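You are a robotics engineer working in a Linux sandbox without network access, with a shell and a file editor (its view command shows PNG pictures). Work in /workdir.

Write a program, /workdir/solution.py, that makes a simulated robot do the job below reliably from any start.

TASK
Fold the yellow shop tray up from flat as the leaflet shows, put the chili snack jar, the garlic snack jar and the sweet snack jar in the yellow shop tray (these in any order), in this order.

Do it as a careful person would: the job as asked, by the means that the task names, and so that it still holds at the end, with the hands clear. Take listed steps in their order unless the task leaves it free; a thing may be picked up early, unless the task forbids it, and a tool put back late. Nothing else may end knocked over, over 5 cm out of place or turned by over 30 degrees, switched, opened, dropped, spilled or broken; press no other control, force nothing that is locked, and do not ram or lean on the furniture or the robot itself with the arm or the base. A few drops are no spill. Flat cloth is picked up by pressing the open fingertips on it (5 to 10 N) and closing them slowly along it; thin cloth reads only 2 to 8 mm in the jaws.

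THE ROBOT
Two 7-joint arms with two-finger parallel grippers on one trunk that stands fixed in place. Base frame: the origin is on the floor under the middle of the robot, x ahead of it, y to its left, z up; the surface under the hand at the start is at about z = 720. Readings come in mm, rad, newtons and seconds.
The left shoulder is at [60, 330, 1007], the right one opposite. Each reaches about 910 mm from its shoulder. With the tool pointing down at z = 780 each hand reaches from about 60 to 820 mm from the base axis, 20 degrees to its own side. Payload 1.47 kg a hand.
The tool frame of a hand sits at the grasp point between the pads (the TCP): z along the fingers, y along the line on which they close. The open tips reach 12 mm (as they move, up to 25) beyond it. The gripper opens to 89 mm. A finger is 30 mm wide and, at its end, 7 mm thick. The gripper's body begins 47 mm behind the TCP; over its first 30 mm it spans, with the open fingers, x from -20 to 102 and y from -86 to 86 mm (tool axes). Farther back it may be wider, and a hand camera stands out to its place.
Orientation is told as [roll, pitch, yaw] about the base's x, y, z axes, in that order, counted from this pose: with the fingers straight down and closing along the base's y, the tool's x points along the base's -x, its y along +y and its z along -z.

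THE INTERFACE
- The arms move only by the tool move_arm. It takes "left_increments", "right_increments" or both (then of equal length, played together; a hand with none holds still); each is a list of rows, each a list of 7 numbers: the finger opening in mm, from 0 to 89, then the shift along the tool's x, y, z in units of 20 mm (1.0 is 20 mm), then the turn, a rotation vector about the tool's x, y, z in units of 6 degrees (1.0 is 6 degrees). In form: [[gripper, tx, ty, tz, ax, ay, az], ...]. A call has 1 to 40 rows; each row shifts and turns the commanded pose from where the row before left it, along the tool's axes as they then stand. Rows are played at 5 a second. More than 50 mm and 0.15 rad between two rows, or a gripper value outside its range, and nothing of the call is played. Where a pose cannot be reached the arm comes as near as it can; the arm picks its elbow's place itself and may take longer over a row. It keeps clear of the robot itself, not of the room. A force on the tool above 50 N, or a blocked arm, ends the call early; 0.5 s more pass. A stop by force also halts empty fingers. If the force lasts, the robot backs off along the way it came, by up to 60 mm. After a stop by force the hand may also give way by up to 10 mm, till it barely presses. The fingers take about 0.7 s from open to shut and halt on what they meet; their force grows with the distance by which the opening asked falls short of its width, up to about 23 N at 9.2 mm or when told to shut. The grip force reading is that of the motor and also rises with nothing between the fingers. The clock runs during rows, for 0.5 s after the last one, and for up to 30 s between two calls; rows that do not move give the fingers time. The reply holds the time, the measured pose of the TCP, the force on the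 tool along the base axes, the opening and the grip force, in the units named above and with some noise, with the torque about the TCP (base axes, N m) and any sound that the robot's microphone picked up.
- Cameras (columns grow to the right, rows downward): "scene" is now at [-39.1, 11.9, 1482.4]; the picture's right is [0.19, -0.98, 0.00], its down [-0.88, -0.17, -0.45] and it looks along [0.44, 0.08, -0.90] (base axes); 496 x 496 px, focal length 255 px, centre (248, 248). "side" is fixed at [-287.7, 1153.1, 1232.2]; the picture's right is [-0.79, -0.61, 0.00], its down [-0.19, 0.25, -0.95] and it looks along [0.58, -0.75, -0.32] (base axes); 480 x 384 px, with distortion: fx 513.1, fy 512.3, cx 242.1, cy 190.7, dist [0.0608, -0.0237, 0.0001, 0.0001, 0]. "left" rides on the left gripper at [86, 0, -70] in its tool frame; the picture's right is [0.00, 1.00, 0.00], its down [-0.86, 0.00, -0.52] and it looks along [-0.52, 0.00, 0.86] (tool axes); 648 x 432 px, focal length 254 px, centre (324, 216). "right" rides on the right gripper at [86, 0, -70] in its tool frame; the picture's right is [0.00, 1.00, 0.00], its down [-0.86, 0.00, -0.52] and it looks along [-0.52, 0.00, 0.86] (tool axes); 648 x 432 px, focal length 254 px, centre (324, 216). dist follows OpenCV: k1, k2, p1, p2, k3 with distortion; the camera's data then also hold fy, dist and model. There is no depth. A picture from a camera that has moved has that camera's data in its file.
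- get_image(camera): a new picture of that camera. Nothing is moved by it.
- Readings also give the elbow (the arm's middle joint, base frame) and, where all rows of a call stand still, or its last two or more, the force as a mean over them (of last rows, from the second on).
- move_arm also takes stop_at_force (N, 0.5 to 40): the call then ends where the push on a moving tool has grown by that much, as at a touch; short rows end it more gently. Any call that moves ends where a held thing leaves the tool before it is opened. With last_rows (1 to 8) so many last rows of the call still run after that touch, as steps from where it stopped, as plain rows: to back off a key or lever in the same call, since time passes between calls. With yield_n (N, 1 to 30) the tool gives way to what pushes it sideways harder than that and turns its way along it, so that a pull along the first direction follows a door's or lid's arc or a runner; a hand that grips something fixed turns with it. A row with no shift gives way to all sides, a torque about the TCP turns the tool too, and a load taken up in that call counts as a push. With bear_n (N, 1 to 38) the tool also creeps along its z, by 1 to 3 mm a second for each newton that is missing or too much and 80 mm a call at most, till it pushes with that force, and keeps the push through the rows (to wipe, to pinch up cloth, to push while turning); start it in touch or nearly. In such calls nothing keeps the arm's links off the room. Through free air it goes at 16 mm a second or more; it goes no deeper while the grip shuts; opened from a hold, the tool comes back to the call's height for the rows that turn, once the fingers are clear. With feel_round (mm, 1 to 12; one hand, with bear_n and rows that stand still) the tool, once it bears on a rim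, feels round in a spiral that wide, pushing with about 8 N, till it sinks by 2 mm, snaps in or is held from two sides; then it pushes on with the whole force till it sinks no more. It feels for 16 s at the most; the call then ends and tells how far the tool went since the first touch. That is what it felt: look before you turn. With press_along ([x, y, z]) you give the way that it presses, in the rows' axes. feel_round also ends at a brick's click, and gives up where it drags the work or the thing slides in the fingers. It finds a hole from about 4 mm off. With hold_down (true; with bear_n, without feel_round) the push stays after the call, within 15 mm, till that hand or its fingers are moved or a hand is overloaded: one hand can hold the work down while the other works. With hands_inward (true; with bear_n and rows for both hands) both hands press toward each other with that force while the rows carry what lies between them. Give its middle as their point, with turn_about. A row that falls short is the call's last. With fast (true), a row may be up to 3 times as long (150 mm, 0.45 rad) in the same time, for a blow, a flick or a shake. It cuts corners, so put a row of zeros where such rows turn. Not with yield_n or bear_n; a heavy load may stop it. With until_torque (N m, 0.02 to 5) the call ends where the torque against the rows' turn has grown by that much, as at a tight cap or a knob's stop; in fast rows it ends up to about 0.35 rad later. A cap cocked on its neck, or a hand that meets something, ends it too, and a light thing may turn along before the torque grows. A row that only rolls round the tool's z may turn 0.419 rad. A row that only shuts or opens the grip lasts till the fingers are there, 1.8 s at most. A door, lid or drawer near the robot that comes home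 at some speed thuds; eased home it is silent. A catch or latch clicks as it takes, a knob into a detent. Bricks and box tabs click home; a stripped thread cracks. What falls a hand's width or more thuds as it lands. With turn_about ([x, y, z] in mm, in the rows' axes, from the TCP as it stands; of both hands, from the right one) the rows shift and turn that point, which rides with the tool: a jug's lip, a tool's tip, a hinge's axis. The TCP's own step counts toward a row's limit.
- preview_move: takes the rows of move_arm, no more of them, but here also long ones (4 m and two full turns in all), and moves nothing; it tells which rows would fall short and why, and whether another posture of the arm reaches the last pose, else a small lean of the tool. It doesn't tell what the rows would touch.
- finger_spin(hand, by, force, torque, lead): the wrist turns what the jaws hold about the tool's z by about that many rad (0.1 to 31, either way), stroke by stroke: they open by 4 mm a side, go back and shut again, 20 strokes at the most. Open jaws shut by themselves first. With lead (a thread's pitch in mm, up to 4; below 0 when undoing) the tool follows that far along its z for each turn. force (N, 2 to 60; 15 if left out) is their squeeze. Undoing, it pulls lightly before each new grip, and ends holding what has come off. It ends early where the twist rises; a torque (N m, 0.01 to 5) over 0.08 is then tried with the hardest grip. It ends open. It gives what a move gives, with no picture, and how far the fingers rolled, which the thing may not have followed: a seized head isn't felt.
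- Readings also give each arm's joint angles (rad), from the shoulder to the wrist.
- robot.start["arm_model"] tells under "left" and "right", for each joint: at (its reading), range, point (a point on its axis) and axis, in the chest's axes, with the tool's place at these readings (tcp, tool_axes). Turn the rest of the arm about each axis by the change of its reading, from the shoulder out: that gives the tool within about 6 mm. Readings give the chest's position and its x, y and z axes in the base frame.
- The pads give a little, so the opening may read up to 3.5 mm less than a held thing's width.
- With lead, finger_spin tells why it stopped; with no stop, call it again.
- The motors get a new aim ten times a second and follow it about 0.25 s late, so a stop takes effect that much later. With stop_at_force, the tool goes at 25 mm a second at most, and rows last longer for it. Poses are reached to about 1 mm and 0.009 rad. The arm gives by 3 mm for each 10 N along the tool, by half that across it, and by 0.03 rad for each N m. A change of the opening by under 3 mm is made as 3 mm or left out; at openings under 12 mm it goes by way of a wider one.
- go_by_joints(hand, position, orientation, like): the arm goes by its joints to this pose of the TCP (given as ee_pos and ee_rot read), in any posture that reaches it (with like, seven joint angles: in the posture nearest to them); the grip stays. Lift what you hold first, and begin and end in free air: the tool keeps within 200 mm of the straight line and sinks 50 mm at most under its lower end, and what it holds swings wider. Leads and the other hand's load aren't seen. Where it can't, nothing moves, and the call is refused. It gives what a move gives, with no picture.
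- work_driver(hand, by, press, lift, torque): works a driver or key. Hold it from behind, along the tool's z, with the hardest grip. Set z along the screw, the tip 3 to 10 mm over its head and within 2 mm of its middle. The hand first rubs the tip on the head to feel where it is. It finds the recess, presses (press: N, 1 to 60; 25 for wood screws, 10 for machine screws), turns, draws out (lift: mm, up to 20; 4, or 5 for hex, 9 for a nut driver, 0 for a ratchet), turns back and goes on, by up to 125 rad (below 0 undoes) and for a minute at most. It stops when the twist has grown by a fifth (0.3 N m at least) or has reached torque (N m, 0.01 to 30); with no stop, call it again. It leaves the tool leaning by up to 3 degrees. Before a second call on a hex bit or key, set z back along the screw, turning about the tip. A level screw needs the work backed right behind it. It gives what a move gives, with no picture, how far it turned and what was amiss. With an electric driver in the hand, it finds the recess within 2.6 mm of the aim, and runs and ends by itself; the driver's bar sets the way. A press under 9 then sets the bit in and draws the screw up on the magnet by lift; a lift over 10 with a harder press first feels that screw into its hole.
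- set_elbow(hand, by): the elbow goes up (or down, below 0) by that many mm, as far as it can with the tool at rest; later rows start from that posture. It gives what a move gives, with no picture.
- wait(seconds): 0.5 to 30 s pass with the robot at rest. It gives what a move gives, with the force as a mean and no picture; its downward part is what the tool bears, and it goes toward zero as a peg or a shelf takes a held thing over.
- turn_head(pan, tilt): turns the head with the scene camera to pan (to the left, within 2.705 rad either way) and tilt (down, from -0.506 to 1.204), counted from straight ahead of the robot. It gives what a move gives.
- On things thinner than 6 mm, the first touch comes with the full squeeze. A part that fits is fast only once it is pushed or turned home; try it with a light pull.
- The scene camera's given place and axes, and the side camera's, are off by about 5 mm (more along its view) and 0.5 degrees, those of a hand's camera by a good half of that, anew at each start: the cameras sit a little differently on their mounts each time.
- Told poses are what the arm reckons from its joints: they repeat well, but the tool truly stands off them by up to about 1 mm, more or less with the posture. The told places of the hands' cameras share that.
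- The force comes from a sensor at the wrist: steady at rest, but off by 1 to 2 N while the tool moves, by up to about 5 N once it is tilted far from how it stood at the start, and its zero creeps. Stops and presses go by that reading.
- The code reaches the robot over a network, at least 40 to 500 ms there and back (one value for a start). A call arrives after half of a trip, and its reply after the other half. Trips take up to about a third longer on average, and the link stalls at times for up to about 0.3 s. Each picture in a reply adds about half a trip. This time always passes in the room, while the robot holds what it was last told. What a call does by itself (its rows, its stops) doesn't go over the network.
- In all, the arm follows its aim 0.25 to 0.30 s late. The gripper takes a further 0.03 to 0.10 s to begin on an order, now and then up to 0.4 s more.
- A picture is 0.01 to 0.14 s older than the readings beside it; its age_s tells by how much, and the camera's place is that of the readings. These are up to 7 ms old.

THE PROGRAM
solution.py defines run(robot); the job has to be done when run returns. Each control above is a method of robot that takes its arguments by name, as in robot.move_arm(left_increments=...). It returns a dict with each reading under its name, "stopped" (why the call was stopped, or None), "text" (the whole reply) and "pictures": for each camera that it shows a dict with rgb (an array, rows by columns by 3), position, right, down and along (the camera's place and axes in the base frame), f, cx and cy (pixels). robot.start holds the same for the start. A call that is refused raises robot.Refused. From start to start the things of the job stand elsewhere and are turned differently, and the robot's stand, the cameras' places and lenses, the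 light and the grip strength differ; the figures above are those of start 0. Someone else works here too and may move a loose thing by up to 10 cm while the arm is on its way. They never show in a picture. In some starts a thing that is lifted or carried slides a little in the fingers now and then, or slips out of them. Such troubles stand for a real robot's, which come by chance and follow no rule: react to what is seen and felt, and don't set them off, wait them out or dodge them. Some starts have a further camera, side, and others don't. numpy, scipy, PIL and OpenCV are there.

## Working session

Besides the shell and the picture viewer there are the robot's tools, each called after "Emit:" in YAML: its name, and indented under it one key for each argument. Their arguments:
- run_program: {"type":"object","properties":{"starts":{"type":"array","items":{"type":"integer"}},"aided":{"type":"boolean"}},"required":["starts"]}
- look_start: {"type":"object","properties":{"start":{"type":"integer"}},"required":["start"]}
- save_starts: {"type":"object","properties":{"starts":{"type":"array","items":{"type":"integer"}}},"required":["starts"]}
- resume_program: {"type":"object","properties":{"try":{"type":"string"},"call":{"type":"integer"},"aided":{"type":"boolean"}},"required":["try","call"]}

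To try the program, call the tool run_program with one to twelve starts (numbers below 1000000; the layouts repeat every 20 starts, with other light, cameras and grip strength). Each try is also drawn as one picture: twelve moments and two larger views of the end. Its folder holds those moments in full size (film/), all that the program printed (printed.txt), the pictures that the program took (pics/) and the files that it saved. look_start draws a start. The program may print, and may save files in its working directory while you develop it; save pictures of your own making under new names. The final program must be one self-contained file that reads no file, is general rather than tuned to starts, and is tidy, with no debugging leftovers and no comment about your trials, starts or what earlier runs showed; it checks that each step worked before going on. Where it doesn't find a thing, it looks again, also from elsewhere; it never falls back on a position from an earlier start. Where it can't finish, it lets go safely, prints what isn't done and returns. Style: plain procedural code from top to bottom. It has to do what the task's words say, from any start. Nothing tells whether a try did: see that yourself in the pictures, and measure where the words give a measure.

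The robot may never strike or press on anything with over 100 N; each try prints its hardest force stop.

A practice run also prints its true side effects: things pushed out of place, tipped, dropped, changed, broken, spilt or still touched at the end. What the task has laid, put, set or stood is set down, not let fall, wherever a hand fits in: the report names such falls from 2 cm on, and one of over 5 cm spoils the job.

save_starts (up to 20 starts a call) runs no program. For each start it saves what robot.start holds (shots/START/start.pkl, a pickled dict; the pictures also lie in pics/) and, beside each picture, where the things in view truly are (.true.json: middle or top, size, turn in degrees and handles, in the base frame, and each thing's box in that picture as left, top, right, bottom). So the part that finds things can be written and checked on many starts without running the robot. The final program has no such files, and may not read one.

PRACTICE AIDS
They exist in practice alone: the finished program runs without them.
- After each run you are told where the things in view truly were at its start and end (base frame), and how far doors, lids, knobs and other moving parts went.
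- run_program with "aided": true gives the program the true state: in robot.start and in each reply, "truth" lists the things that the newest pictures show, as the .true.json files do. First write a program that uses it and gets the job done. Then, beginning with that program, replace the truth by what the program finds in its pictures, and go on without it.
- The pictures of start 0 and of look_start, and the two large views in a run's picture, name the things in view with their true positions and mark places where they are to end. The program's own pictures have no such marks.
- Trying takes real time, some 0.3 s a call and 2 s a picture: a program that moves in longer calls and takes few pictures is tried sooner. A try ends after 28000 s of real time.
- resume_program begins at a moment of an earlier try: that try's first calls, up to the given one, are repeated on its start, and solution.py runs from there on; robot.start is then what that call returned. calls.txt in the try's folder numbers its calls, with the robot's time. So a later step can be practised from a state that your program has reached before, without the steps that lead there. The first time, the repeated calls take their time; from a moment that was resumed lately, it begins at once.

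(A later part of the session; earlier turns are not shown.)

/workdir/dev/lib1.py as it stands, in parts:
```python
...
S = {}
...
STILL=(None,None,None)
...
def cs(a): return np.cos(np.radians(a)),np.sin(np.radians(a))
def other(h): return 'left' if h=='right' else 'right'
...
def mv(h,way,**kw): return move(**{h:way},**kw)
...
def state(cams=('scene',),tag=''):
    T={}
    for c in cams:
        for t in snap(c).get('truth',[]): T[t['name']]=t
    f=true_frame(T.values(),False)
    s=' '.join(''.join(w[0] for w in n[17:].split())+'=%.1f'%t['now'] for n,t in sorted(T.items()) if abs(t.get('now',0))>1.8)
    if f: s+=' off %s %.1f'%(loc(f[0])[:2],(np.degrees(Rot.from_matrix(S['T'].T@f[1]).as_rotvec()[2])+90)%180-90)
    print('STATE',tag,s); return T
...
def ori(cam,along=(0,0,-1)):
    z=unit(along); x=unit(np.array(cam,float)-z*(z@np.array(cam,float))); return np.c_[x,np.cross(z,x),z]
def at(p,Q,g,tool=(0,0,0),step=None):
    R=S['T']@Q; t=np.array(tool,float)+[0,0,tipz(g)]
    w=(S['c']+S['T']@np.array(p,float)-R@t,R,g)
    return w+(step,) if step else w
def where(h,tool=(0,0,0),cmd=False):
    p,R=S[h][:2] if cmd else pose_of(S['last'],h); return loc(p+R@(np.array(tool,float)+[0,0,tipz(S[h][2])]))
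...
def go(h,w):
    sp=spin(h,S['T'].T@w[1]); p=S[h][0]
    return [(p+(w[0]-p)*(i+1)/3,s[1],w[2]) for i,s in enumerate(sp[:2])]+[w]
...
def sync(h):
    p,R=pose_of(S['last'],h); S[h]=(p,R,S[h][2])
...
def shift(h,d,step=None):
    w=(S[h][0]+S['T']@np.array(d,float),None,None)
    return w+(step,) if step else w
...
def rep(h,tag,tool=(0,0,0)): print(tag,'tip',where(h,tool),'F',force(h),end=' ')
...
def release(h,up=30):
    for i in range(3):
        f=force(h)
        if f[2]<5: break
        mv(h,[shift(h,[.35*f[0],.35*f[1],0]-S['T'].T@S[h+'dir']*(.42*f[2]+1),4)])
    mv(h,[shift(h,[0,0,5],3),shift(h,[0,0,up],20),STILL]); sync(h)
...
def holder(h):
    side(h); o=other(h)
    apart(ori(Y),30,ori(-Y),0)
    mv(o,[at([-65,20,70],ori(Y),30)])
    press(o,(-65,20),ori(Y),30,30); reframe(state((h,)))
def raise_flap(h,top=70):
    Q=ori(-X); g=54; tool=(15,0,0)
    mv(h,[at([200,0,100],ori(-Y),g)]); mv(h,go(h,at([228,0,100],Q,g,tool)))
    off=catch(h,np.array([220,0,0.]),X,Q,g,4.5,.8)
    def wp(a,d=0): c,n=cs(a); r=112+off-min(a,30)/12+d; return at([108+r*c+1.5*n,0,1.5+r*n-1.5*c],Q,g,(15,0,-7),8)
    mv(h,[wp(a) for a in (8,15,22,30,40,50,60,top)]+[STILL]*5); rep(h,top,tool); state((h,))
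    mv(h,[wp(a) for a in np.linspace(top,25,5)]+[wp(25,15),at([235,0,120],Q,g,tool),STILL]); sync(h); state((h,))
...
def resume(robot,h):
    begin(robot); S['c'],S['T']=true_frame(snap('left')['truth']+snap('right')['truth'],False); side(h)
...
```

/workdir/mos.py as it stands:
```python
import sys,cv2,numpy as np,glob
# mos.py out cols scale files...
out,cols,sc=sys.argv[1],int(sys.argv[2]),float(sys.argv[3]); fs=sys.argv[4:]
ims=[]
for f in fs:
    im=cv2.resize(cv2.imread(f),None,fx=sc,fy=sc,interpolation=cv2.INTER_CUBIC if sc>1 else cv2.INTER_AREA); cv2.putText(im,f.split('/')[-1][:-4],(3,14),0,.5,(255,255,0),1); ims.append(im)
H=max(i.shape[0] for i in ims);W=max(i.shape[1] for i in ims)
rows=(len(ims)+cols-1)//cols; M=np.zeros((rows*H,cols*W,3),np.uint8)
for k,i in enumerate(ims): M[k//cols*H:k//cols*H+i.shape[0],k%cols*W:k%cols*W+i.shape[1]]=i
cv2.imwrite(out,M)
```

Emit:
resume_program:
  try: "031_start1"
  call: 167
  aided: true

```text
start 1: the program ran to its end; ended at 342 s after 23 calls; force stops 0; side effects: shop tray right inner is still touched; shop tray right roll is still touched; picture: runs/032_start1/film.png
truly, at the start (base frame, mm): yellow shop tray middle [503.0, 183.0, 721.0], turned -84.0 degrees; chili snack jar middle [553.0, -129.0, 758.0], turned -83.0 degrees; yellow shop tray inside top [507.0, 183.0, 723.0], turned -84.0 degrees; garlic snack jar middle [466.0, -139.0, 758.0], turned -83.0 degrees; sweet snack jar middle [378.0, -150.0, 758.0], turned -83.0 degrees; jar board middle [466.0, -139.0, 726.0], turned -83.0 degrees; yellow shop tray right inner wall middle [522.0, -11.0, 721.0], turned to -0.0 degrees (shut 90.0, open 0.0); yellow shop tray right wall top middle [519.0, 19.0, 721.0], turned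 to -0.0 degrees (shut 90.0, open 0.0); yellow shop tray front wall middle [421.0, 175.0, 721.0], turned to -0.0 degrees (shut 90.0, open 0.0); yellow shop tray right front ear middle [435.0, 46.0, 721.0], turned to 0.0 degrees (shut 90.0, open 0.0); yellow shop tray left front ear middle [409.0, 304.0, 721.0], turned to -0.0 degrees (shut 90.0, open 0.0); yellow shop tray right outer wall middle [516.0, 48.0, 721.0], turned to 0.0 degrees (shut 90.0, open 0.0); yellow shop tray left outer wall middle [490.0, 317.0, 721.0], turned to 0.0 degrees (shut 90.0, open 0.0); yellow shop tray left wall top middle [487.0, 347.0, 721.0], turned to -0.0 degrees (shut 90.0, open 0.0); yellow shop tray back wall middle [586.0, 191.0, 721.0], turned to -0.0 degrees (shut 90.0, open 0.0); yellow shop tray left inner wall middle [485.0, 376.0, 721.0], turned to -0.0 degrees (shut 90.0, open 0.0)
truly, at the end (base frame, mm): yellow shop tray middle [413.0, 212.0, 721.0], turned -84.0 degrees; chili snack jar middle [553.0, -129.0, 758.0], turned -83.0 degrees; yellow shop tray inside top [417.0, 212.0, 723.0], turned -84.0 degrees; garlic snack jar middle [466.0, -139.0, 758.0], turned -83.0 degrees; sweet snack jar middle [378.0, -150.0, 758.0], turned -83.0 degrees; yellow shop tray right inner wall middle [421.0, 130.0, 770.0], turned to 32.2 degrees (shut 90.0, open 0.0); yellow shop tray right front ear middle [387.0, 118.0, 746.0], turned to 124.3 degrees (shut 90.0, open 0.0); yellow shop tray right wall top middle [424.0, 102.0, 775.0], turned to 78.0 degrees (shut 90.0, open 0.0); yellow shop tray right outer wall middle [424.0, 101.0, 748.0], turned to 84.4 degrees (shut 90.0, open 0.0); yellow shop tray right back ear middle [457.0, 124.0, 746.0], turned to 121.3 degrees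 (shut 90.0, open 0.0); yellow shop tray left wall top middle [403.0, 316.0, 776.0], turned to 70.6 degrees (shut 90.0, open 0.0); yellow shop tray front wall middle [358.0, 206.0, 748.0], turned to 91.6 degrees (shut 90.0, open 0.0); yellow shop tray left inner wall middle [403.0, 313.0, 751.0], turned to 108.2 degrees (shut 90.0, open 0.0); yellow shop tray left outer wall middle [403.0, 320.0, 748.0], turned to 89.8 degrees (shut 90.0, open 0.0); yellow shop tray left front ear middle [372.0, 313.0, 746.0], turned to 89.5 degrees (shut 90.0, open 0.0); yellow shop tray back wall middle [469.0, 217.0, 748.0], turned to 90.9 degrees (shut 90.0, open 0.0)
truly, parts that move: yellow shop tray right inner wall turns from 90 (shut) to 0 (open) degrees: -0 at the start, -0 to 32.2 on the way, 32.2 at the end; yellow shop tray right wall top turns from 90 (shut) to 0 (open) degrees: -0 at the start, -0 to 79.4 on the way, 78 at the end; yellow shop tray front wall turns from 90 (shut) to 0 (open) degrees: -0 at the start, -0 to 92.5 on the way, 91.6 at the end; yellow shop tray right front ear turns from 90 (shut) to 0 (open) degrees: 0 at the start, -0.9 to 164.4 on the way, 124.3 at the end; yellow shop tray left front ear turns from 90 (shut) to 0 (open) degrees: -0 at the start, -0.9 to 162.6 on the way, 89.5 at the end; yellow shop tray right outer wall turns from 90 (shut) to 0 (open) degrees: 0 at the start, 0 to 90.5 on the way, 84.4 at the end; yellow shop tray left outer wall turns from 90 (shut) to 0 (open) degrees: 0 at the start, 0 to 90.5 on the way, 89.8 at the end; yellow shop tray left wall top turns from 90 (shut) to 0 (open) degrees: -0 at the start, -0 to 98.6 on the way, 70.6 at the end
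STATE  fw=91.5 lbe=90.1 lfe=90.0 liw=46.8 low=90.0 lwt=89.5 rbe=122.4 rfe=128.2 riw=29.7 row=83.8 rwt=79.2 off [0. 0.] 0.0
40 tip [92.2  0.4 14. ] F [-0.8  0.2  1.3] 40.8 0.4 STATE  fw=91.5 lbe=90.0 lfe=90.0 liw=45.4 low=89.8 lwt=98.3 rbe=122.2 rfe=127.7 riw=29.7 row=83.8 rwt=79.3 off [0. 0.] 0.0
36 tip [93.5  0.4  6.6] F [-1.6 -0.5  0.4] 36.0 0.0 STATE  fw=91.5 lbe=89.9 lfe=89.8 liw=52.3 low=89.7 lwt=98.6 rbe=122.1 rfe=127.3 riw=29.7 row=83.8 rwt=79.4 off [0. 0.] 0.0
29 tip [96.1  0.9  5.7] F [-2.8 -0.8 -1.8] 29.5 1.4 STATE  fw=91.5 lbe=89.5 lfe=89.7 liw=59.5 low=89.5 lwt=98.3 rbe=122.1 rfe=127.1 riw=30.2 row=83.9 rwt=79.0 off [0. 0.] 0.0
23 tip [97.7  0.9  5.7] F [-3.8  0.5  0.1] 24.8 5.2 STATE  fw=91.5 lbe=89.5 lfe=89.5 liw=72.3 low=88.8 lwt=90.4 rbe=122.0 rfe=126.8 riw=30.6 row=84.0 rwt=78.7 off [0. 0.] 0.0
19 tip [100.7   0.9   5.8] F [-0.7 -0.5 -0.1] 18.8 4.8 STATE  fw=91.5 lbe=89.5 lfe=89.5 liw=92.4 low=89.0 lwt=77.3 rbe=122.1 rfe=126.5 riw=30.7 row=84.1 rwt=78.7 off [0. 0.] 0.0
15 tip [101.7   0.8   7.4] F [-3.   1.2 -2.6] 16.5 5.3 STATE  fw=91.5 lbe=89.5 lfe=89.5 liw=98.3 low=89.2 lwt=73.8 rbe=122.2 rfe=126.3 riw=31.7 row=84.3 rwt=78.0 off [0. 0.] 0.0
11 tip [104.7   0.7   8.3] F [-0.8  0.3 -2.1] 10.5 1.6 STATE  fw=91.6 lbe=89.5 lfe=89.5 liw=108.9 low=89.9 lwt=70.0 rbe=122.5 rfe=126.3 riw=32.1 row=84.6 rwt=77.6 off [0. 0.] 0.0
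0 tip [105.    0.4   8. ] F [ 0.1  1.3 -2.8] 9.2 25.3 STATE  fw=91.6 lbe=89.5 lfe=89.6 liw=109.6 low=89.9 lwt=70.5 rbe=122.3 rfe=125.8 riw=32.1 row=84.6 rwt=77.7 off [ 0.2 -0.3] -0.2
down tip [105.2   0.2   4.5] F [ 0.4 -0.1 -0.9] 9.2 25.1 STATE  fw=91.6 lbe=89.5 lfe=89.5 liw=109.1 low=89.9 lwt=71.1 rbe=121.9 rfe=125.2 riw=32.1 row=84.5 rwt=77.9 off [ 0.2 -0.3] -0.2
open tip [104.9   1.1  90.1] F [ 0.3  0.3 -0.1] 30.0 0.1 STATE  fw=91.6 lbe=89.5 lfe=89.5 liw=108.2 low=89.8 lwt=70.6 rbe=121.3 rfe=124.3 riw=32.2 row=84.4 rwt=78.0 off [ 0.2 -0.3] -0.2
```

```bash
cd /workdir && head -5 runs/032_start1/printed.txt
```

```text
STATE  fw=91.5 lbe=90.1 lfe=90.0 liw=46.8 low=90.0 lwt=89.5 rbe=122.4 rfe=128.2 riw=29.7 row=83.8 rwt=79.2 off [0. 0.] 0.0
40 tip [92.2  0.4 14. ] F [-0.8  0.2  1.3] 40.8 0.4 STATE  fw=91.5 lbe=90.0 lfe=90.0 liw=45.4 low=89.8 lwt=98.3 rbe=122.2 rfe=127.7 riw=29.7 row=83.8 rwt=79.3 off [0. 0.] 0.0
36 tip [93.5  0.4  6.6] F [-1.6 -0.5  0.4] 36.0 0.0 STATE  fw=91.5 lbe=89.9 lfe=89.8 liw=52.3 low=89.7 lwt=98.6 rbe=122.1 rfe=127.3 riw=29.7 row=83.8 rwt=79.4 off [0. 0.] 0.0
29 tip [96.1  0.9  5.7] F [-2.8 -0.8 -1.8] 29.5 1.4 STATE  fw=91.5 lbe=89.5 lfe=89.7 liw=59.5 low=89.5 lwt=98.3 rbe=122.1 rfe=127.1 riw=30.2 row=83.9 rwt=79.0 off [0. 0.] 0.0
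23 tip [97.7  0.9  5.7] F [-3.8  0.5  0.1] 24.8 5.2 STATE  fw=91.5 lbe=89.5 lfe=89.5 liw=72.3 low=88.8 lwt=90.4 rbe=122.0 rfe=126.8 riw=30.6 row=84.0 rwt=78.7 off [0. 0.] 0.0
```

```bash
cd /workdir && tail -24 runs/032_start1/calls.txt | tr '\n' ';'; cat > dev/e27.py <<'EOF'
def run(robot):
    resume(robot,'left'); h='left'; state((h,))
    Q=ori(-Y)
    def st(t): rep(h,t); print(S['last'][h+'_width'],S['last'][h+'_gripper_force'],end=' '); state((h,))
    mv(h,[at([50,10,70],Q,30)]); state((h,))
    mv(h,[at([103,0,70],Q,0),at([103,0,62],Q,0),STILL]); sync(h)
    for N in (5,12,20,28,36):
        r=mv(h,[STILL]*4,bear_n=N); st(N)
    print(r['text'],r.keys())
    mv(h,[shift(h,[0,0,20],5),at([50,10,70],Q,30)]); st('off')
EOF
cat dev/lib1.py dev/e27.py > solution.py; ls v
```

```text
167 327.4 s move_arm;168 327.5 s get_image;169 327.6 s get_image;170 327.8 s get_image;171 329.5 s move_arm;172 329.6 s get_image;173 330.9 s move_arm;174 331.0 s get_image;175 332.0 s move_arm;176 332.1 s get_image;177 333.2 s move_arm;178 333.3 s get_image;179 334.4 s move_arm;180 334.5 s get_image;181 335.6 s move_arm;182 335.6 s get_image;183 336.7 s move_arm;184 336.8 s get_image;185 338.1 s move_arm;186 338.2 s get_image;187 339.9 s move_arm;188 340.1 s get_image;189 342.3 s move_arm;190 342.4 s get_image;a.png
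all0.png
all1.png
b.png
flat.png
lay.png
lay2.png
```

Emit:
resume_program:
  try: "032_start1"
  call: 189
  aided: true

```text
start 1: the program ran to its end; ended at 343 s after 3 calls; force stops 0; side effects: shop tray right inner is still touched; shop tray right roll is still touched; picture: runs/033_start1/film.png
truly, at the start (base frame, mm): yellow shop tray middle [503.0, 183.0, 721.0], turned -84.0 degrees; chili snack jar middle [553.0, -129.0, 758.0], turned -83.0 degrees; yellow shop tray inside top [507.0, 183.0, 723.0], turned -84.0 degrees; garlic snack jar middle [466.0, -139.0, 758.0], turned -83.0 degrees; sweet snack jar middle [378.0, -150.0, 758.0], turned -83.0 degrees; jar board middle [466.0, -139.0, 726.0], turned -83.0 degrees; yellow shop tray right inner wall middle [522.0, -11.0, 721.0], turned to -0.0 degrees (shut 90.0, open 0.0); yellow shop tray right wall top middle [519.0, 19.0, 721.0], turned to -0.0 degrees (shut 90.0, open 0.0); yellow shop tray front wall middle [421.0, 175.0, 721.0], turned to -0.0 degrees (shut 90.0, open 0.0); yellow shop tray right front ear middle [435.0, 46.0, 721.0], turned to 0.0 degrees (shut 90.0, open 0.0); yellow shop tray left front ear middle [409.0, 304.0, 721.0], turned to -0.0 degrees (shut 90.0, open 0.0); yellow shop tray right outer wall middle [516.0, 48.0, 721.0], turned to 0.0 degrees (shut 90.0, open 0.0); yellow shop tray left outer wall middle [490.0, 317.0, 721.0], turned to 0.0 degrees (shut 90.0, open 0.0); yellow shop tray left wall top middle [487.0, 347.0, 721.0], turned to -0.0 degrees (shut 90.0, open 0.0); yellow shop tray back wall middle [586.0, 191.0, 721.0], turned to -0.0 degrees (shut 90.0, open 0.0); yellow shop tray left inner wall middle [485.0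, 376.0, 721.0], turned to -0.0 degrees (shut 90.0, open 0.0)
truly, at the end (base frame, mm): yellow shop tray middle [413.0, 212.0, 721.0], turned -84.0 degrees; chili snack jar middle [553.0, -129.0, 758.0], turned -83.0 degrees; yellow shop tray inside top [417.0, 212.0, 723.0], turned -84.0 degrees; garlic snack jar middle [466.0, -139.0, 758.0], turned -83.0 degrees; sweet snack jar middle [378.0, -150.0, 758.0], turned -83.0 degrees; yellow shop tray right inner wall middle [421.0, 130.0, 770.0], turned to 32.2 degrees (shut 90.0, open 0.0); yellow shop tray right wall top middle [424.0, 102.0, 775.0], turned to 78.1 degrees (shut 90.0, open 0.0); yellow shop tray right outer wall middle [424.0, 101.0, 748.0], turned to 84.4 degrees (shut 90.0, open 0.0); yellow shop tray right back ear middle [457.0, 124.0, 746.0], turned to 121.3 degrees (shut 90.0, open 0.0); yellow shop tray left wall top middle [403.0, 316.0, 776.0], turned to 70.6 degrees (shut 90.0, open 0.0); yellow shop tray front wall middle [358.0, 206.0, 748.0], turned to 91.6 degrees (shut 90.0, open 0.0); yellow shop tray left inner wall middle [403.0, 313.0, 751.0], turned to 108.2 degrees (shut 90.0, open 0.0); yellow shop tray left outer wall middle [403.0, 320.0, 748.0], turned to 89.8 degrees (shut 90.0, open 0.0); yellow shop tray left back ear middle [434.0, 319.0, 746.0], turned to 89.5 degrees (shut 90.0, open 0.0); yellow shop tray back wall middle [469.0, 217.0, 748.0], turned to 90.9 degrees (shut 90.0, open 0.0); jar board middle [466.0, -139.0, 726.0], turned -83.0 degrees
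truly, parts that move: yellow shop tray right inner wall turns from 90 (shut) to 0 (open) degrees: -0 at the start, -0 to 32.2 on the way, 32.2 at the end; yellow shop tray right wall top turns from 90 (shut) to 0 (open) degrees: -0 at the start, -0 to 79.4 on the way, 78.1 at the end; yellow shop tray front wall turns from 90 (shut) to 0 (open) degrees: -0 at the start, -0 to 91.6 on the way, 91.6 at the end; yellow shop tray right front ear turns from 90 (shut) to 0 (open) degrees: 0 at the start, 0 to 0 on the way, 0 at the end; yellow shop tray left front ear turns from 90 (shut) to 0 (open) degrees: -0 at the start, -0 to -0 on the way, -0 at the end; yellow shop tray right outer wall turns from 90 (shut) to 0 (open) degrees: 0 at the start, 0 to 84.6 on the way, 84.4 at the end; yellow shop tray left outer wall turns from 90 (shut) to 0 (open) degrees: 0 at the start, 0 to 90 on the way, 89.8 at the end; yellow shop tray left wall top turns from 90 (shut) to 0 (open) degrees: -0 at the start, -0 to 98.6 on the way, 70.6 at the end
STATE  bw=90.9 fw=91.6 lbe=89.5 liw=108.2 low=89.8 lwt=70.6 rbe=121.3 riw=32.2 row=84.4 rwt=78.1 off [0. 0.] 0.0
  CLOSE -10
```

```bash
cd /workdir && head -8 runs/033_start1/printed.txt; cd runs/033_start1/pics; python3 ../../../mos.py /workdir/v/a.png 2 1.4 $(ls *_left.png | sed -n '3p;$p') $(ls *_right.png | tail -1) ../../../shots/11/pics/000_scene.png
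```

```text
STATE  bw=90.9 fw=91.6 lbe=89.5 liw=108.2 low=89.8 lwt=70.6 rbe=121.3 riw=32.2 row=84.4 rwt=78.1 off [0. 0.] 0.0
  CLOSE -10
```

View /workdir/v/a.png

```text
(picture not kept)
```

```bash
cd /workdir && cat > dev/e27.py <<'EOF'
def run(robot):
    resume(robot,'left'); h='left'
    Q=ori(-Y)
    def st(t): rep(h,t); print(S['last'][h+'_width'],S['last'][h+'_gripper_force'],end=' '); state((h,))
    release('right',80); mv('right',[at([-160,0,130],ori(Y),30)])
    mv(h,[at([50,10,70],Q,30)]); state((h,))
    mv(h,[at([104,0,70],Q,0),at([104,0,62],Q,0),STILL]); sync(h)
    for N in (5,12,20,28,36):
        r=mv(h,[STILL]*4,bear_n=N); st(N)
    print(r['text'],r.keys())
    mv(h,[shift(h,[0,0,30],5),at([50,10,70],Q,30)]); st('off')
EOF
cat dev/lib1.py dev/e27.py > solution.py
```

```text
(no output)
```

Emit:
resume_program:
  try: "032_start1"
  call: 189
  aided: true

```text
start 1: the program ran to its end; ended at 365 s after 22 calls; force stops 0; side effects: none; picture: runs/034_start1/film.png
truly, at the start (base frame, mm): yellow shop tray middle [503.0, 183.0, 721.0], turned -84.0 degrees; chili snack jar middle [553.0, -129.0, 758.0], turned -83.0 degrees; yellow shop tray inside top [507.0, 183.0, 723.0], turned -84.0 degrees; garlic snack jar middle [466.0, -139.0, 758.0], turned -83.0 degrees; sweet snack jar middle [378.0, -150.0, 758.0], turned -83.0 degrees; jar board middle [466.0, -139.0, 726.0], turned -83.0 degrees; yellow shop tray right inner wall middle [522.0, -11.0, 721.0], turned to -0.0 degrees (shut 90.0, open 0.0); yellow shop tray right wall top middle [519.0, 19.0, 721.0], turned to -0.0 degrees (shut 90.0, open 0.0); yellow shop tray front wall middle [421.0, 175.0, 721.0], turned to -0.0 degrees (shut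 90.0, open 0.0); yellow shop tray right front ear middle [435.0, 46.0, 721.0], turned to 0.0 degrees (shut 90.0, open 0.0); yellow shop tray left front ear middle [409.0, 304.0, 721.0], turned to -0.0 degrees (shut 90.0, open 0.0); yellow shop tray right outer wall middle [516.0, 48.0, 721.0], turned to 0.0 degrees (shut 90.0, open 0.0); yellow shop tray left outer wall middle [490.0, 317.0, 721.0], turned to 0.0 degrees (shut 90.0, open 0.0); yellow shop tray left wall top middle [487.0, 347.0, 721.0], turned to -0.0 degrees (shut 90.0, open 0.0); yellow shop tray back wall middle [586.0, 191.0, 721.0], turned to -0.0 degrees (shut 90.0, open 0.0); yellow shop tray left inner wall middle [485.0, 376.0, 721.0], turned to -0.0 degrees (shut 90.0, open 0.0)
truly, at the end (base frame, mm): yellow shop tray middle [412.0, 199.0, 721.0], turned -84.0 degrees; chili snack jar middle [553.0, -129.0, 758.0], turned -83.0 degrees; yellow shop tray inside top [416.0, 199.0, 723.0], turned -84.0 degrees; garlic snack jar middle [466.0, -139.0, 758.0], turned -83.0 degrees; sweet snack jar middle [378.0, -150.0, 758.0], turned -83.0 degrees; yellow shop tray left wall top middle [401.0, 304.0, 775.0], turned to 82.3 degrees (shut 90.0, open 0.0); yellow shop tray left inner wall middle [401.0, 300.0, 749.0], turned to 96.9 degrees (shut 90.0, open 0.0); yellow shop tray left outer wall middle [401.0, 307.0, 748.0], turned to 89.5 degrees (shut 90.0, open 0.0); yellow shop tray left back ear middle [434.0, 307.0, 748.0], turned to 89.5 degrees (shut 90.0, open 0.0); yellow shop tray right inner wall middle [425.0, 66.0, 794.0], turned to 14.9 degrees (shut 90.0, open 0.0); yellow shop tray front wall middle [354.0, 193.0, 748.0], turned to 87.7 degrees (shut 90.0, open 0.0); yellow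 shop tray back wall middle [469.0, 205.0, 748.0], turned to 87.3 degrees (shut 90.0, open 0.0); yellow shop tray right wall top middle [426.0, 58.0, 766.0], turned to 43.7 degrees (shut 90.0, open 0.0); yellow shop tray right outer wall middle [424.0, 74.0, 742.0], turned to 50.2 degrees (shut 90.0, open 0.0); yellow shop tray right back ear middle [455.0, 98.0, 748.0], turned to 90.9 degrees (shut 90.0, open 0.0); yellow shop tray right front ear middle [390.0, 92.0, 748.0], turned to 91.8 degrees (shut 90.0, open 0.0)
truly, parts that move: yellow shop tray right inner wall turns from 90 (shut) to 0 (open) degrees: -0 at the start, -0 to 32.2 on the way, 14.9 at the end; yellow shop tray right wall top turns from 90 (shut) to 0 (open) degrees: -0 at the start, -0 to 80.2 on the way, 43.7 at the end; yellow shop tray front wall turns from 90 (shut) to 0 (open) degrees: -0 at the start, -0 to 91.7 on the way, 87.7 at the end; yellow shop tray right front ear turns from 90 (shut) to 0 (open) degrees: 0 at the start, 0 to 91.9 on the way, 91.8 at the end; yellow shop tray left front ear turns from 90 (shut) to 0 (open) degrees: -0 at the start, -0 to -0 on the way, -0 at the end; yellow shop tray right outer wall turns from 90 (shut) to 0 (open) degrees: 0 at the start, 0 to 84.4 on the way, 50.2 at the end; yellow shop tray left outer wall turns from 90 (shut) to 0 (open) degrees: 0 at the start, 0 to 89.8 on the way, 89.5 at the end; yellow shop tray left wall top turns from 90 (shut) to 0 (open) degrees: -0 at the start, -0 to 82.3 on the way, 82.3 at the end
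t=70.7 rbe=91.0 rfe=91.9 riw=14.9 row=50.8 rwt=43.9 off [-6.4  0.8] 0.2
5 tip [104.3  -1.1  56.4] F [0.  1.4 4.9] 0.0 22.3 STATE  bw=90.1 fw=91.6 lbe=89.5 liw=108.3 low=89.7 lwt=70.5 rfe=91.9 riw=14.9 row=50.7 rwt=43.8 off [-6.4  0.6] 0.0
12 tip [104.2  -1.5  55.6] F [ 0.8  3.3 11.6] 0.0 22.2 STATE  bw=90.0 fw=91.6 lbe=89.5 liw=108.2 low=89.7 lwt=70.6 rfe=91.9 riw=14.9 row=50.7 rwt=43.8 off [-6.4  0.4] 0.0
20 tip [104.1  -1.5  55.3] F [ 1.7  6.7 19.4] 0.0 21.3 STATE  bw=89.8 fw=91.6 lbe=89.5 liw=108.0 low=89.7 lwt=70.8 rfe=91.9 riw=14.9 row=50.7 rwt=43.8 off [-6.4  0.4] 0.0
28 tip [104.5  -1.6  54.9] F [ 2.8 10.3 28.4] 0.0 21.7 STATE  bw=89.6 fw=91.6 lbe=89.5 liw=107.9 low=89.7 lwt=70.9 rfe=91.9 riw=14.9 row=50.7 rwt=43.8 off [-6.4  0.2] 0.0
36 tip [105.5  -5.4  53.7] F [ 6.8  8.8 34.8] 0.0 21.7 STATE  bw=89.5 fw=91.6 lbe=89.5 liw=108.0 low=89.8 lwt=70.8 rfe=91.9 riw=14.9 row=50.7 rwt=43.8 off [-6.9 -0.7] -0.1
time: 361.2
left_ee_pos: [408.0, 317.5, 797.9]
left_ee_rot: [0.007, 0.012, -3.049]
left_ft_force: [-9.4, 5.9, 34.8]
left_mean force: [-9.68, 4.35, 33.06]
left_wrist_torque: [-0.04, 0.2, 0.0]
left_width: 0.0
left_gripper_force: 21.7
left_joint angles: [0.063, -0.066, -0.03, 2.691, 0.007, 0.503, 0.119]
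left_elbow: [93.0, 328.8, 1303.0]
right_ee_pos: [428.2, 52.7, 874.6]
right_ee_rot: [0.002, 0.0, 0.098]
right_ft_force: [-0.2, -0.4, 0.1]
right_mean force: [-0.2, -0.3, 0.07]
right_wrist_torque: [0.06, -0.02, 0.0]
right_width: 30.5
right_gripper_force: 0.0
right_joint angles: [0.82, 0.304, -0.019, 1.93, 0.009, 0.906, -2.442]
right_elbow: [154.9, -230.1, 1271.0]
left joints allow a turn about the tool's z of: [3.142, -2.793]
chest position: [-0.8, -0.2, 1007.0]
chest axes: [[1.0, 0.0, 0.0007], [0.0, 1.0, 0.0002], [-0.0007, -0.0002, 1.0]]
head pan, tilt: [0.002, 0.918] dict_keys(['stopped', 'text', 'time', 'left_ee_pos', 'left_ee_rot', 'left_ft_force', 'left_mean force', 'left_wrist_torque', 'left_width', 'left_gripper_force', 'left_joint angles', 'left_elbow', 'right_ee_pos', 'right_ee_rot', 'right_ft_force', 'right_mean force', 'right_wrist_torque', 'right_width', 'right_gripper_force', 'right_joint angles', 'right_elbow', "left joints allow a turn about the tool's z of", 'chest position', 'chest axes', 'head pan, tilt', 'truth', 'pictures'])
  NOTE 364.6 ['heard: click, click']
off tip [50.1 10.1 54. ] F [ 0.   0.2 -0.1] 30.0 0.0 STATE  bw=87.3 fw=87.7 lbe=89.5 liw=96.9 low=89.5 lwt=82.3 rbe=90.9 rfe=91.8 riw=14.9 row=50.2 rwt=43.7 off [-12.6   2.6] 0.3
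```

```bash
cd /workdir && head -8 runs/034_start1/printed.txt; cd runs/034_start1/pics; python3 ../../../mos.py /workdir/v/a.png 2 1.4 $(ls *_left.png | sed -n '2p;$p')
```

```text
STATE  bw=90.2 fw=91.6 lbe=89.5 liw=108.2 low=89.8 lwt=70.7 rbe=91.0 rfe=91.9 riw=14.9 row=50.8 rwt=43.9 off [-6.4  0.8] 0.2
5 tip [104.3  -1.1  56.4] F [0.  1.4 4.9] 0.0 22.3 STATE  bw=90.1 fw=91.6 lbe=89.5 liw=108.3 low=89.7 lwt=70.5 rfe=91.9 riw=14.9 row=50.7 rwt=43.8 off [-6.4  0.6] 0.0
12 tip [104.2  -1.5  55.6] F [ 0.8  3.3 11.6] 0.0 22.2 STATE  bw=90.0 fw=91.6 lbe=89.5 liw=108.2 low=89.7 lwt=70.6 rfe=91.9 riw=14.9 row=50.7 rwt=43.8 off [-6.4  0.4] 0.0
20 tip [104.1  -1.5  55.3] F [ 1.7  6.7 19.4] 0.0 21.3 STATE  bw=89.8 fw=91.6 lbe=89.5 liw=108.0 low=89.7 lwt=70.8 rfe=91.9 riw=14.9 row=50.7 rwt=43.8 off [-6.4  0.4] 0.0
28 tip [104.5  -1.6  54.9] F [ 2.8 10.3 28.4] 0.0 21.7 STATE  bw=89.6 fw=91.6 lbe=89.5 liw=107.9 low=89.7 lwt=70.9 rfe=91.9 riw=14.9 row=50.7 rwt=43.8 off [-6.4  0.2] 0.0
36 tip [105.5  -5.4  53.7] F [ 6.8  8.8 34.8] 0.0 21.7 STATE  bw=89.5 fw=91.6 lbe=89.5 liw=108.0 low=89.8 lwt=70.8 rfe=91.9 riw=14.9 row=50.7 rwt=43.8 off [-6.9 -0.7] -0.1
time: 361.2
left_ee_pos: [408.0, 317.5, 797.9]
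```

View /workdir/v/a.png

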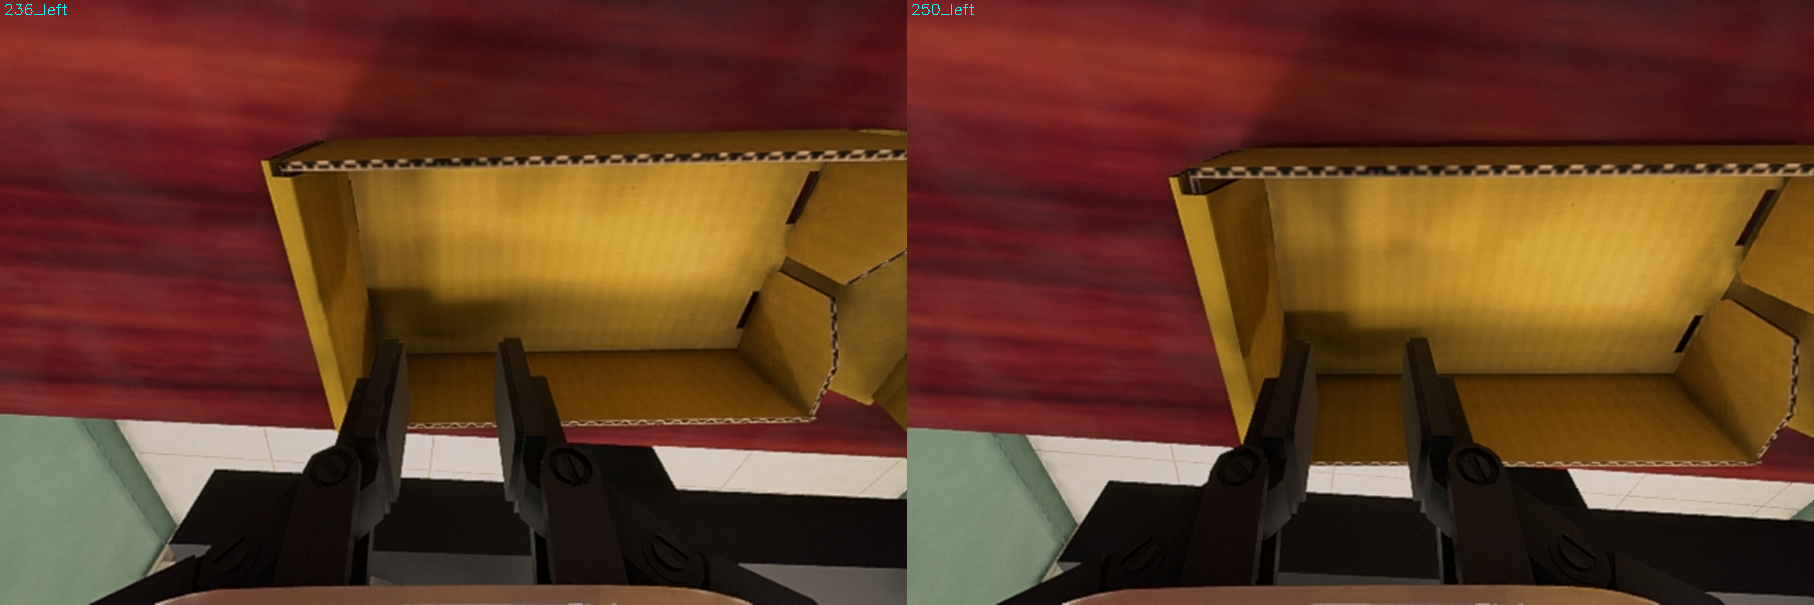

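```bash
cd /workdir && sed -n 98,110p runs/031_start1/calls.txt | tr '\n' ';'; cat >> dev/lib1.py <<'EOF'
def brace(h,u=-105,N=10):
    Q=ori(-X)
    mv(h,[at([-120,0,125],ori(Y),30)]); mv(h,go(h,at([u,0,115],Q,89))+[at([u,0,60],Q,89),STILL]); sync(h)
    mv(h,[shift(h,[0,0,-14],1.5)],stop_at_force=3); rep(h,'ears'); state((h,)); w=where(h)[2]
    mv(h,[at([u,0,w-1.5-(w-50)*t],Q,89-19*t) for t in np.linspace(0,1,7)]+[STILL]*2); rep(h,'ears'); state((h,))
def roll(h,prop,v=0):
    Q=ori(-Y); g=54; o=other(h)
    def A(u,w,g,st=8): return at([u+g/2,v,w],Q,g,step=st)
    def P(c,r,a): return A(c[0]+r*cs(a)[0]+13,c[1]+r*cs(a)[1]-7,g)
    def st(t): rep(h,t); print(S['last'][h+'_width'],S['last'][h+'_gripper_force'],end=' '); state((h,))
    mv(h,go(h,A(232,120,0,25))+[A(232,35,0,20)])
    mv(h,[A(108+102*cs(a)[0]+20,102*cs(a)[1]-6,0) for a in (35,45,55,65)]+[P((108,1.5),102,75),P((108,1.5),102,90)]); st('up')
    mv(h,[P((104,56),46,a) for a in (105,115,130,140,150,160)]); st(160)
    mv(h,[A(64,52,54,4),A(66,40,48,4),A(70,33,42,4)]); st('in')
    if prop: release(o,80); st('free'); brace(o); st('braced')
    mv(h,[A(u,w,k,4) for u,w,k in ((72,26,40),(72,14,40),(76,9,36))]); st('low')
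    for u,w,k in ((82,9,29),(87,9,23),(91,9,19),(95,9,15),(99,9,11),(101,9,7)):
        mv(h,[A(u,w,k,4),STILL]); st(k)
    for w in (7,5,3,1): mv(h,[A(101,w,7,1),STILL]); st('down')
    mv(h,[A(101,7,7,2),A(90,7,30),STILL,STILL,A(90,90,30,20)]); st('open')
EOF
cat > dev/e28.py <<'EOF'
def run(robot):
    resume(robot,'right'); state(('right',))
    roll('right',True); release('left',60)
    holder('left'); raise_flap('left'); roll('left',False); release('right',80); state(('left','right'))
EOF
cat dev/lib1.py dev/e28.py > solution.py
```

```text
98 212.2 s move_arm;99 214.2 s move_arm;100 217.1 s move_arm;101 217.2 s get_image;102 222.6 s move_arm;103 222.7 s get_image;104 227.2 s move_arm;105 227.3 s get_image;106 228.7 s move_arm;107 230.0 s move_arm;108 232.0 s move_arm;109 234.0 s move_arm;110 237.6 s move_arm;
```

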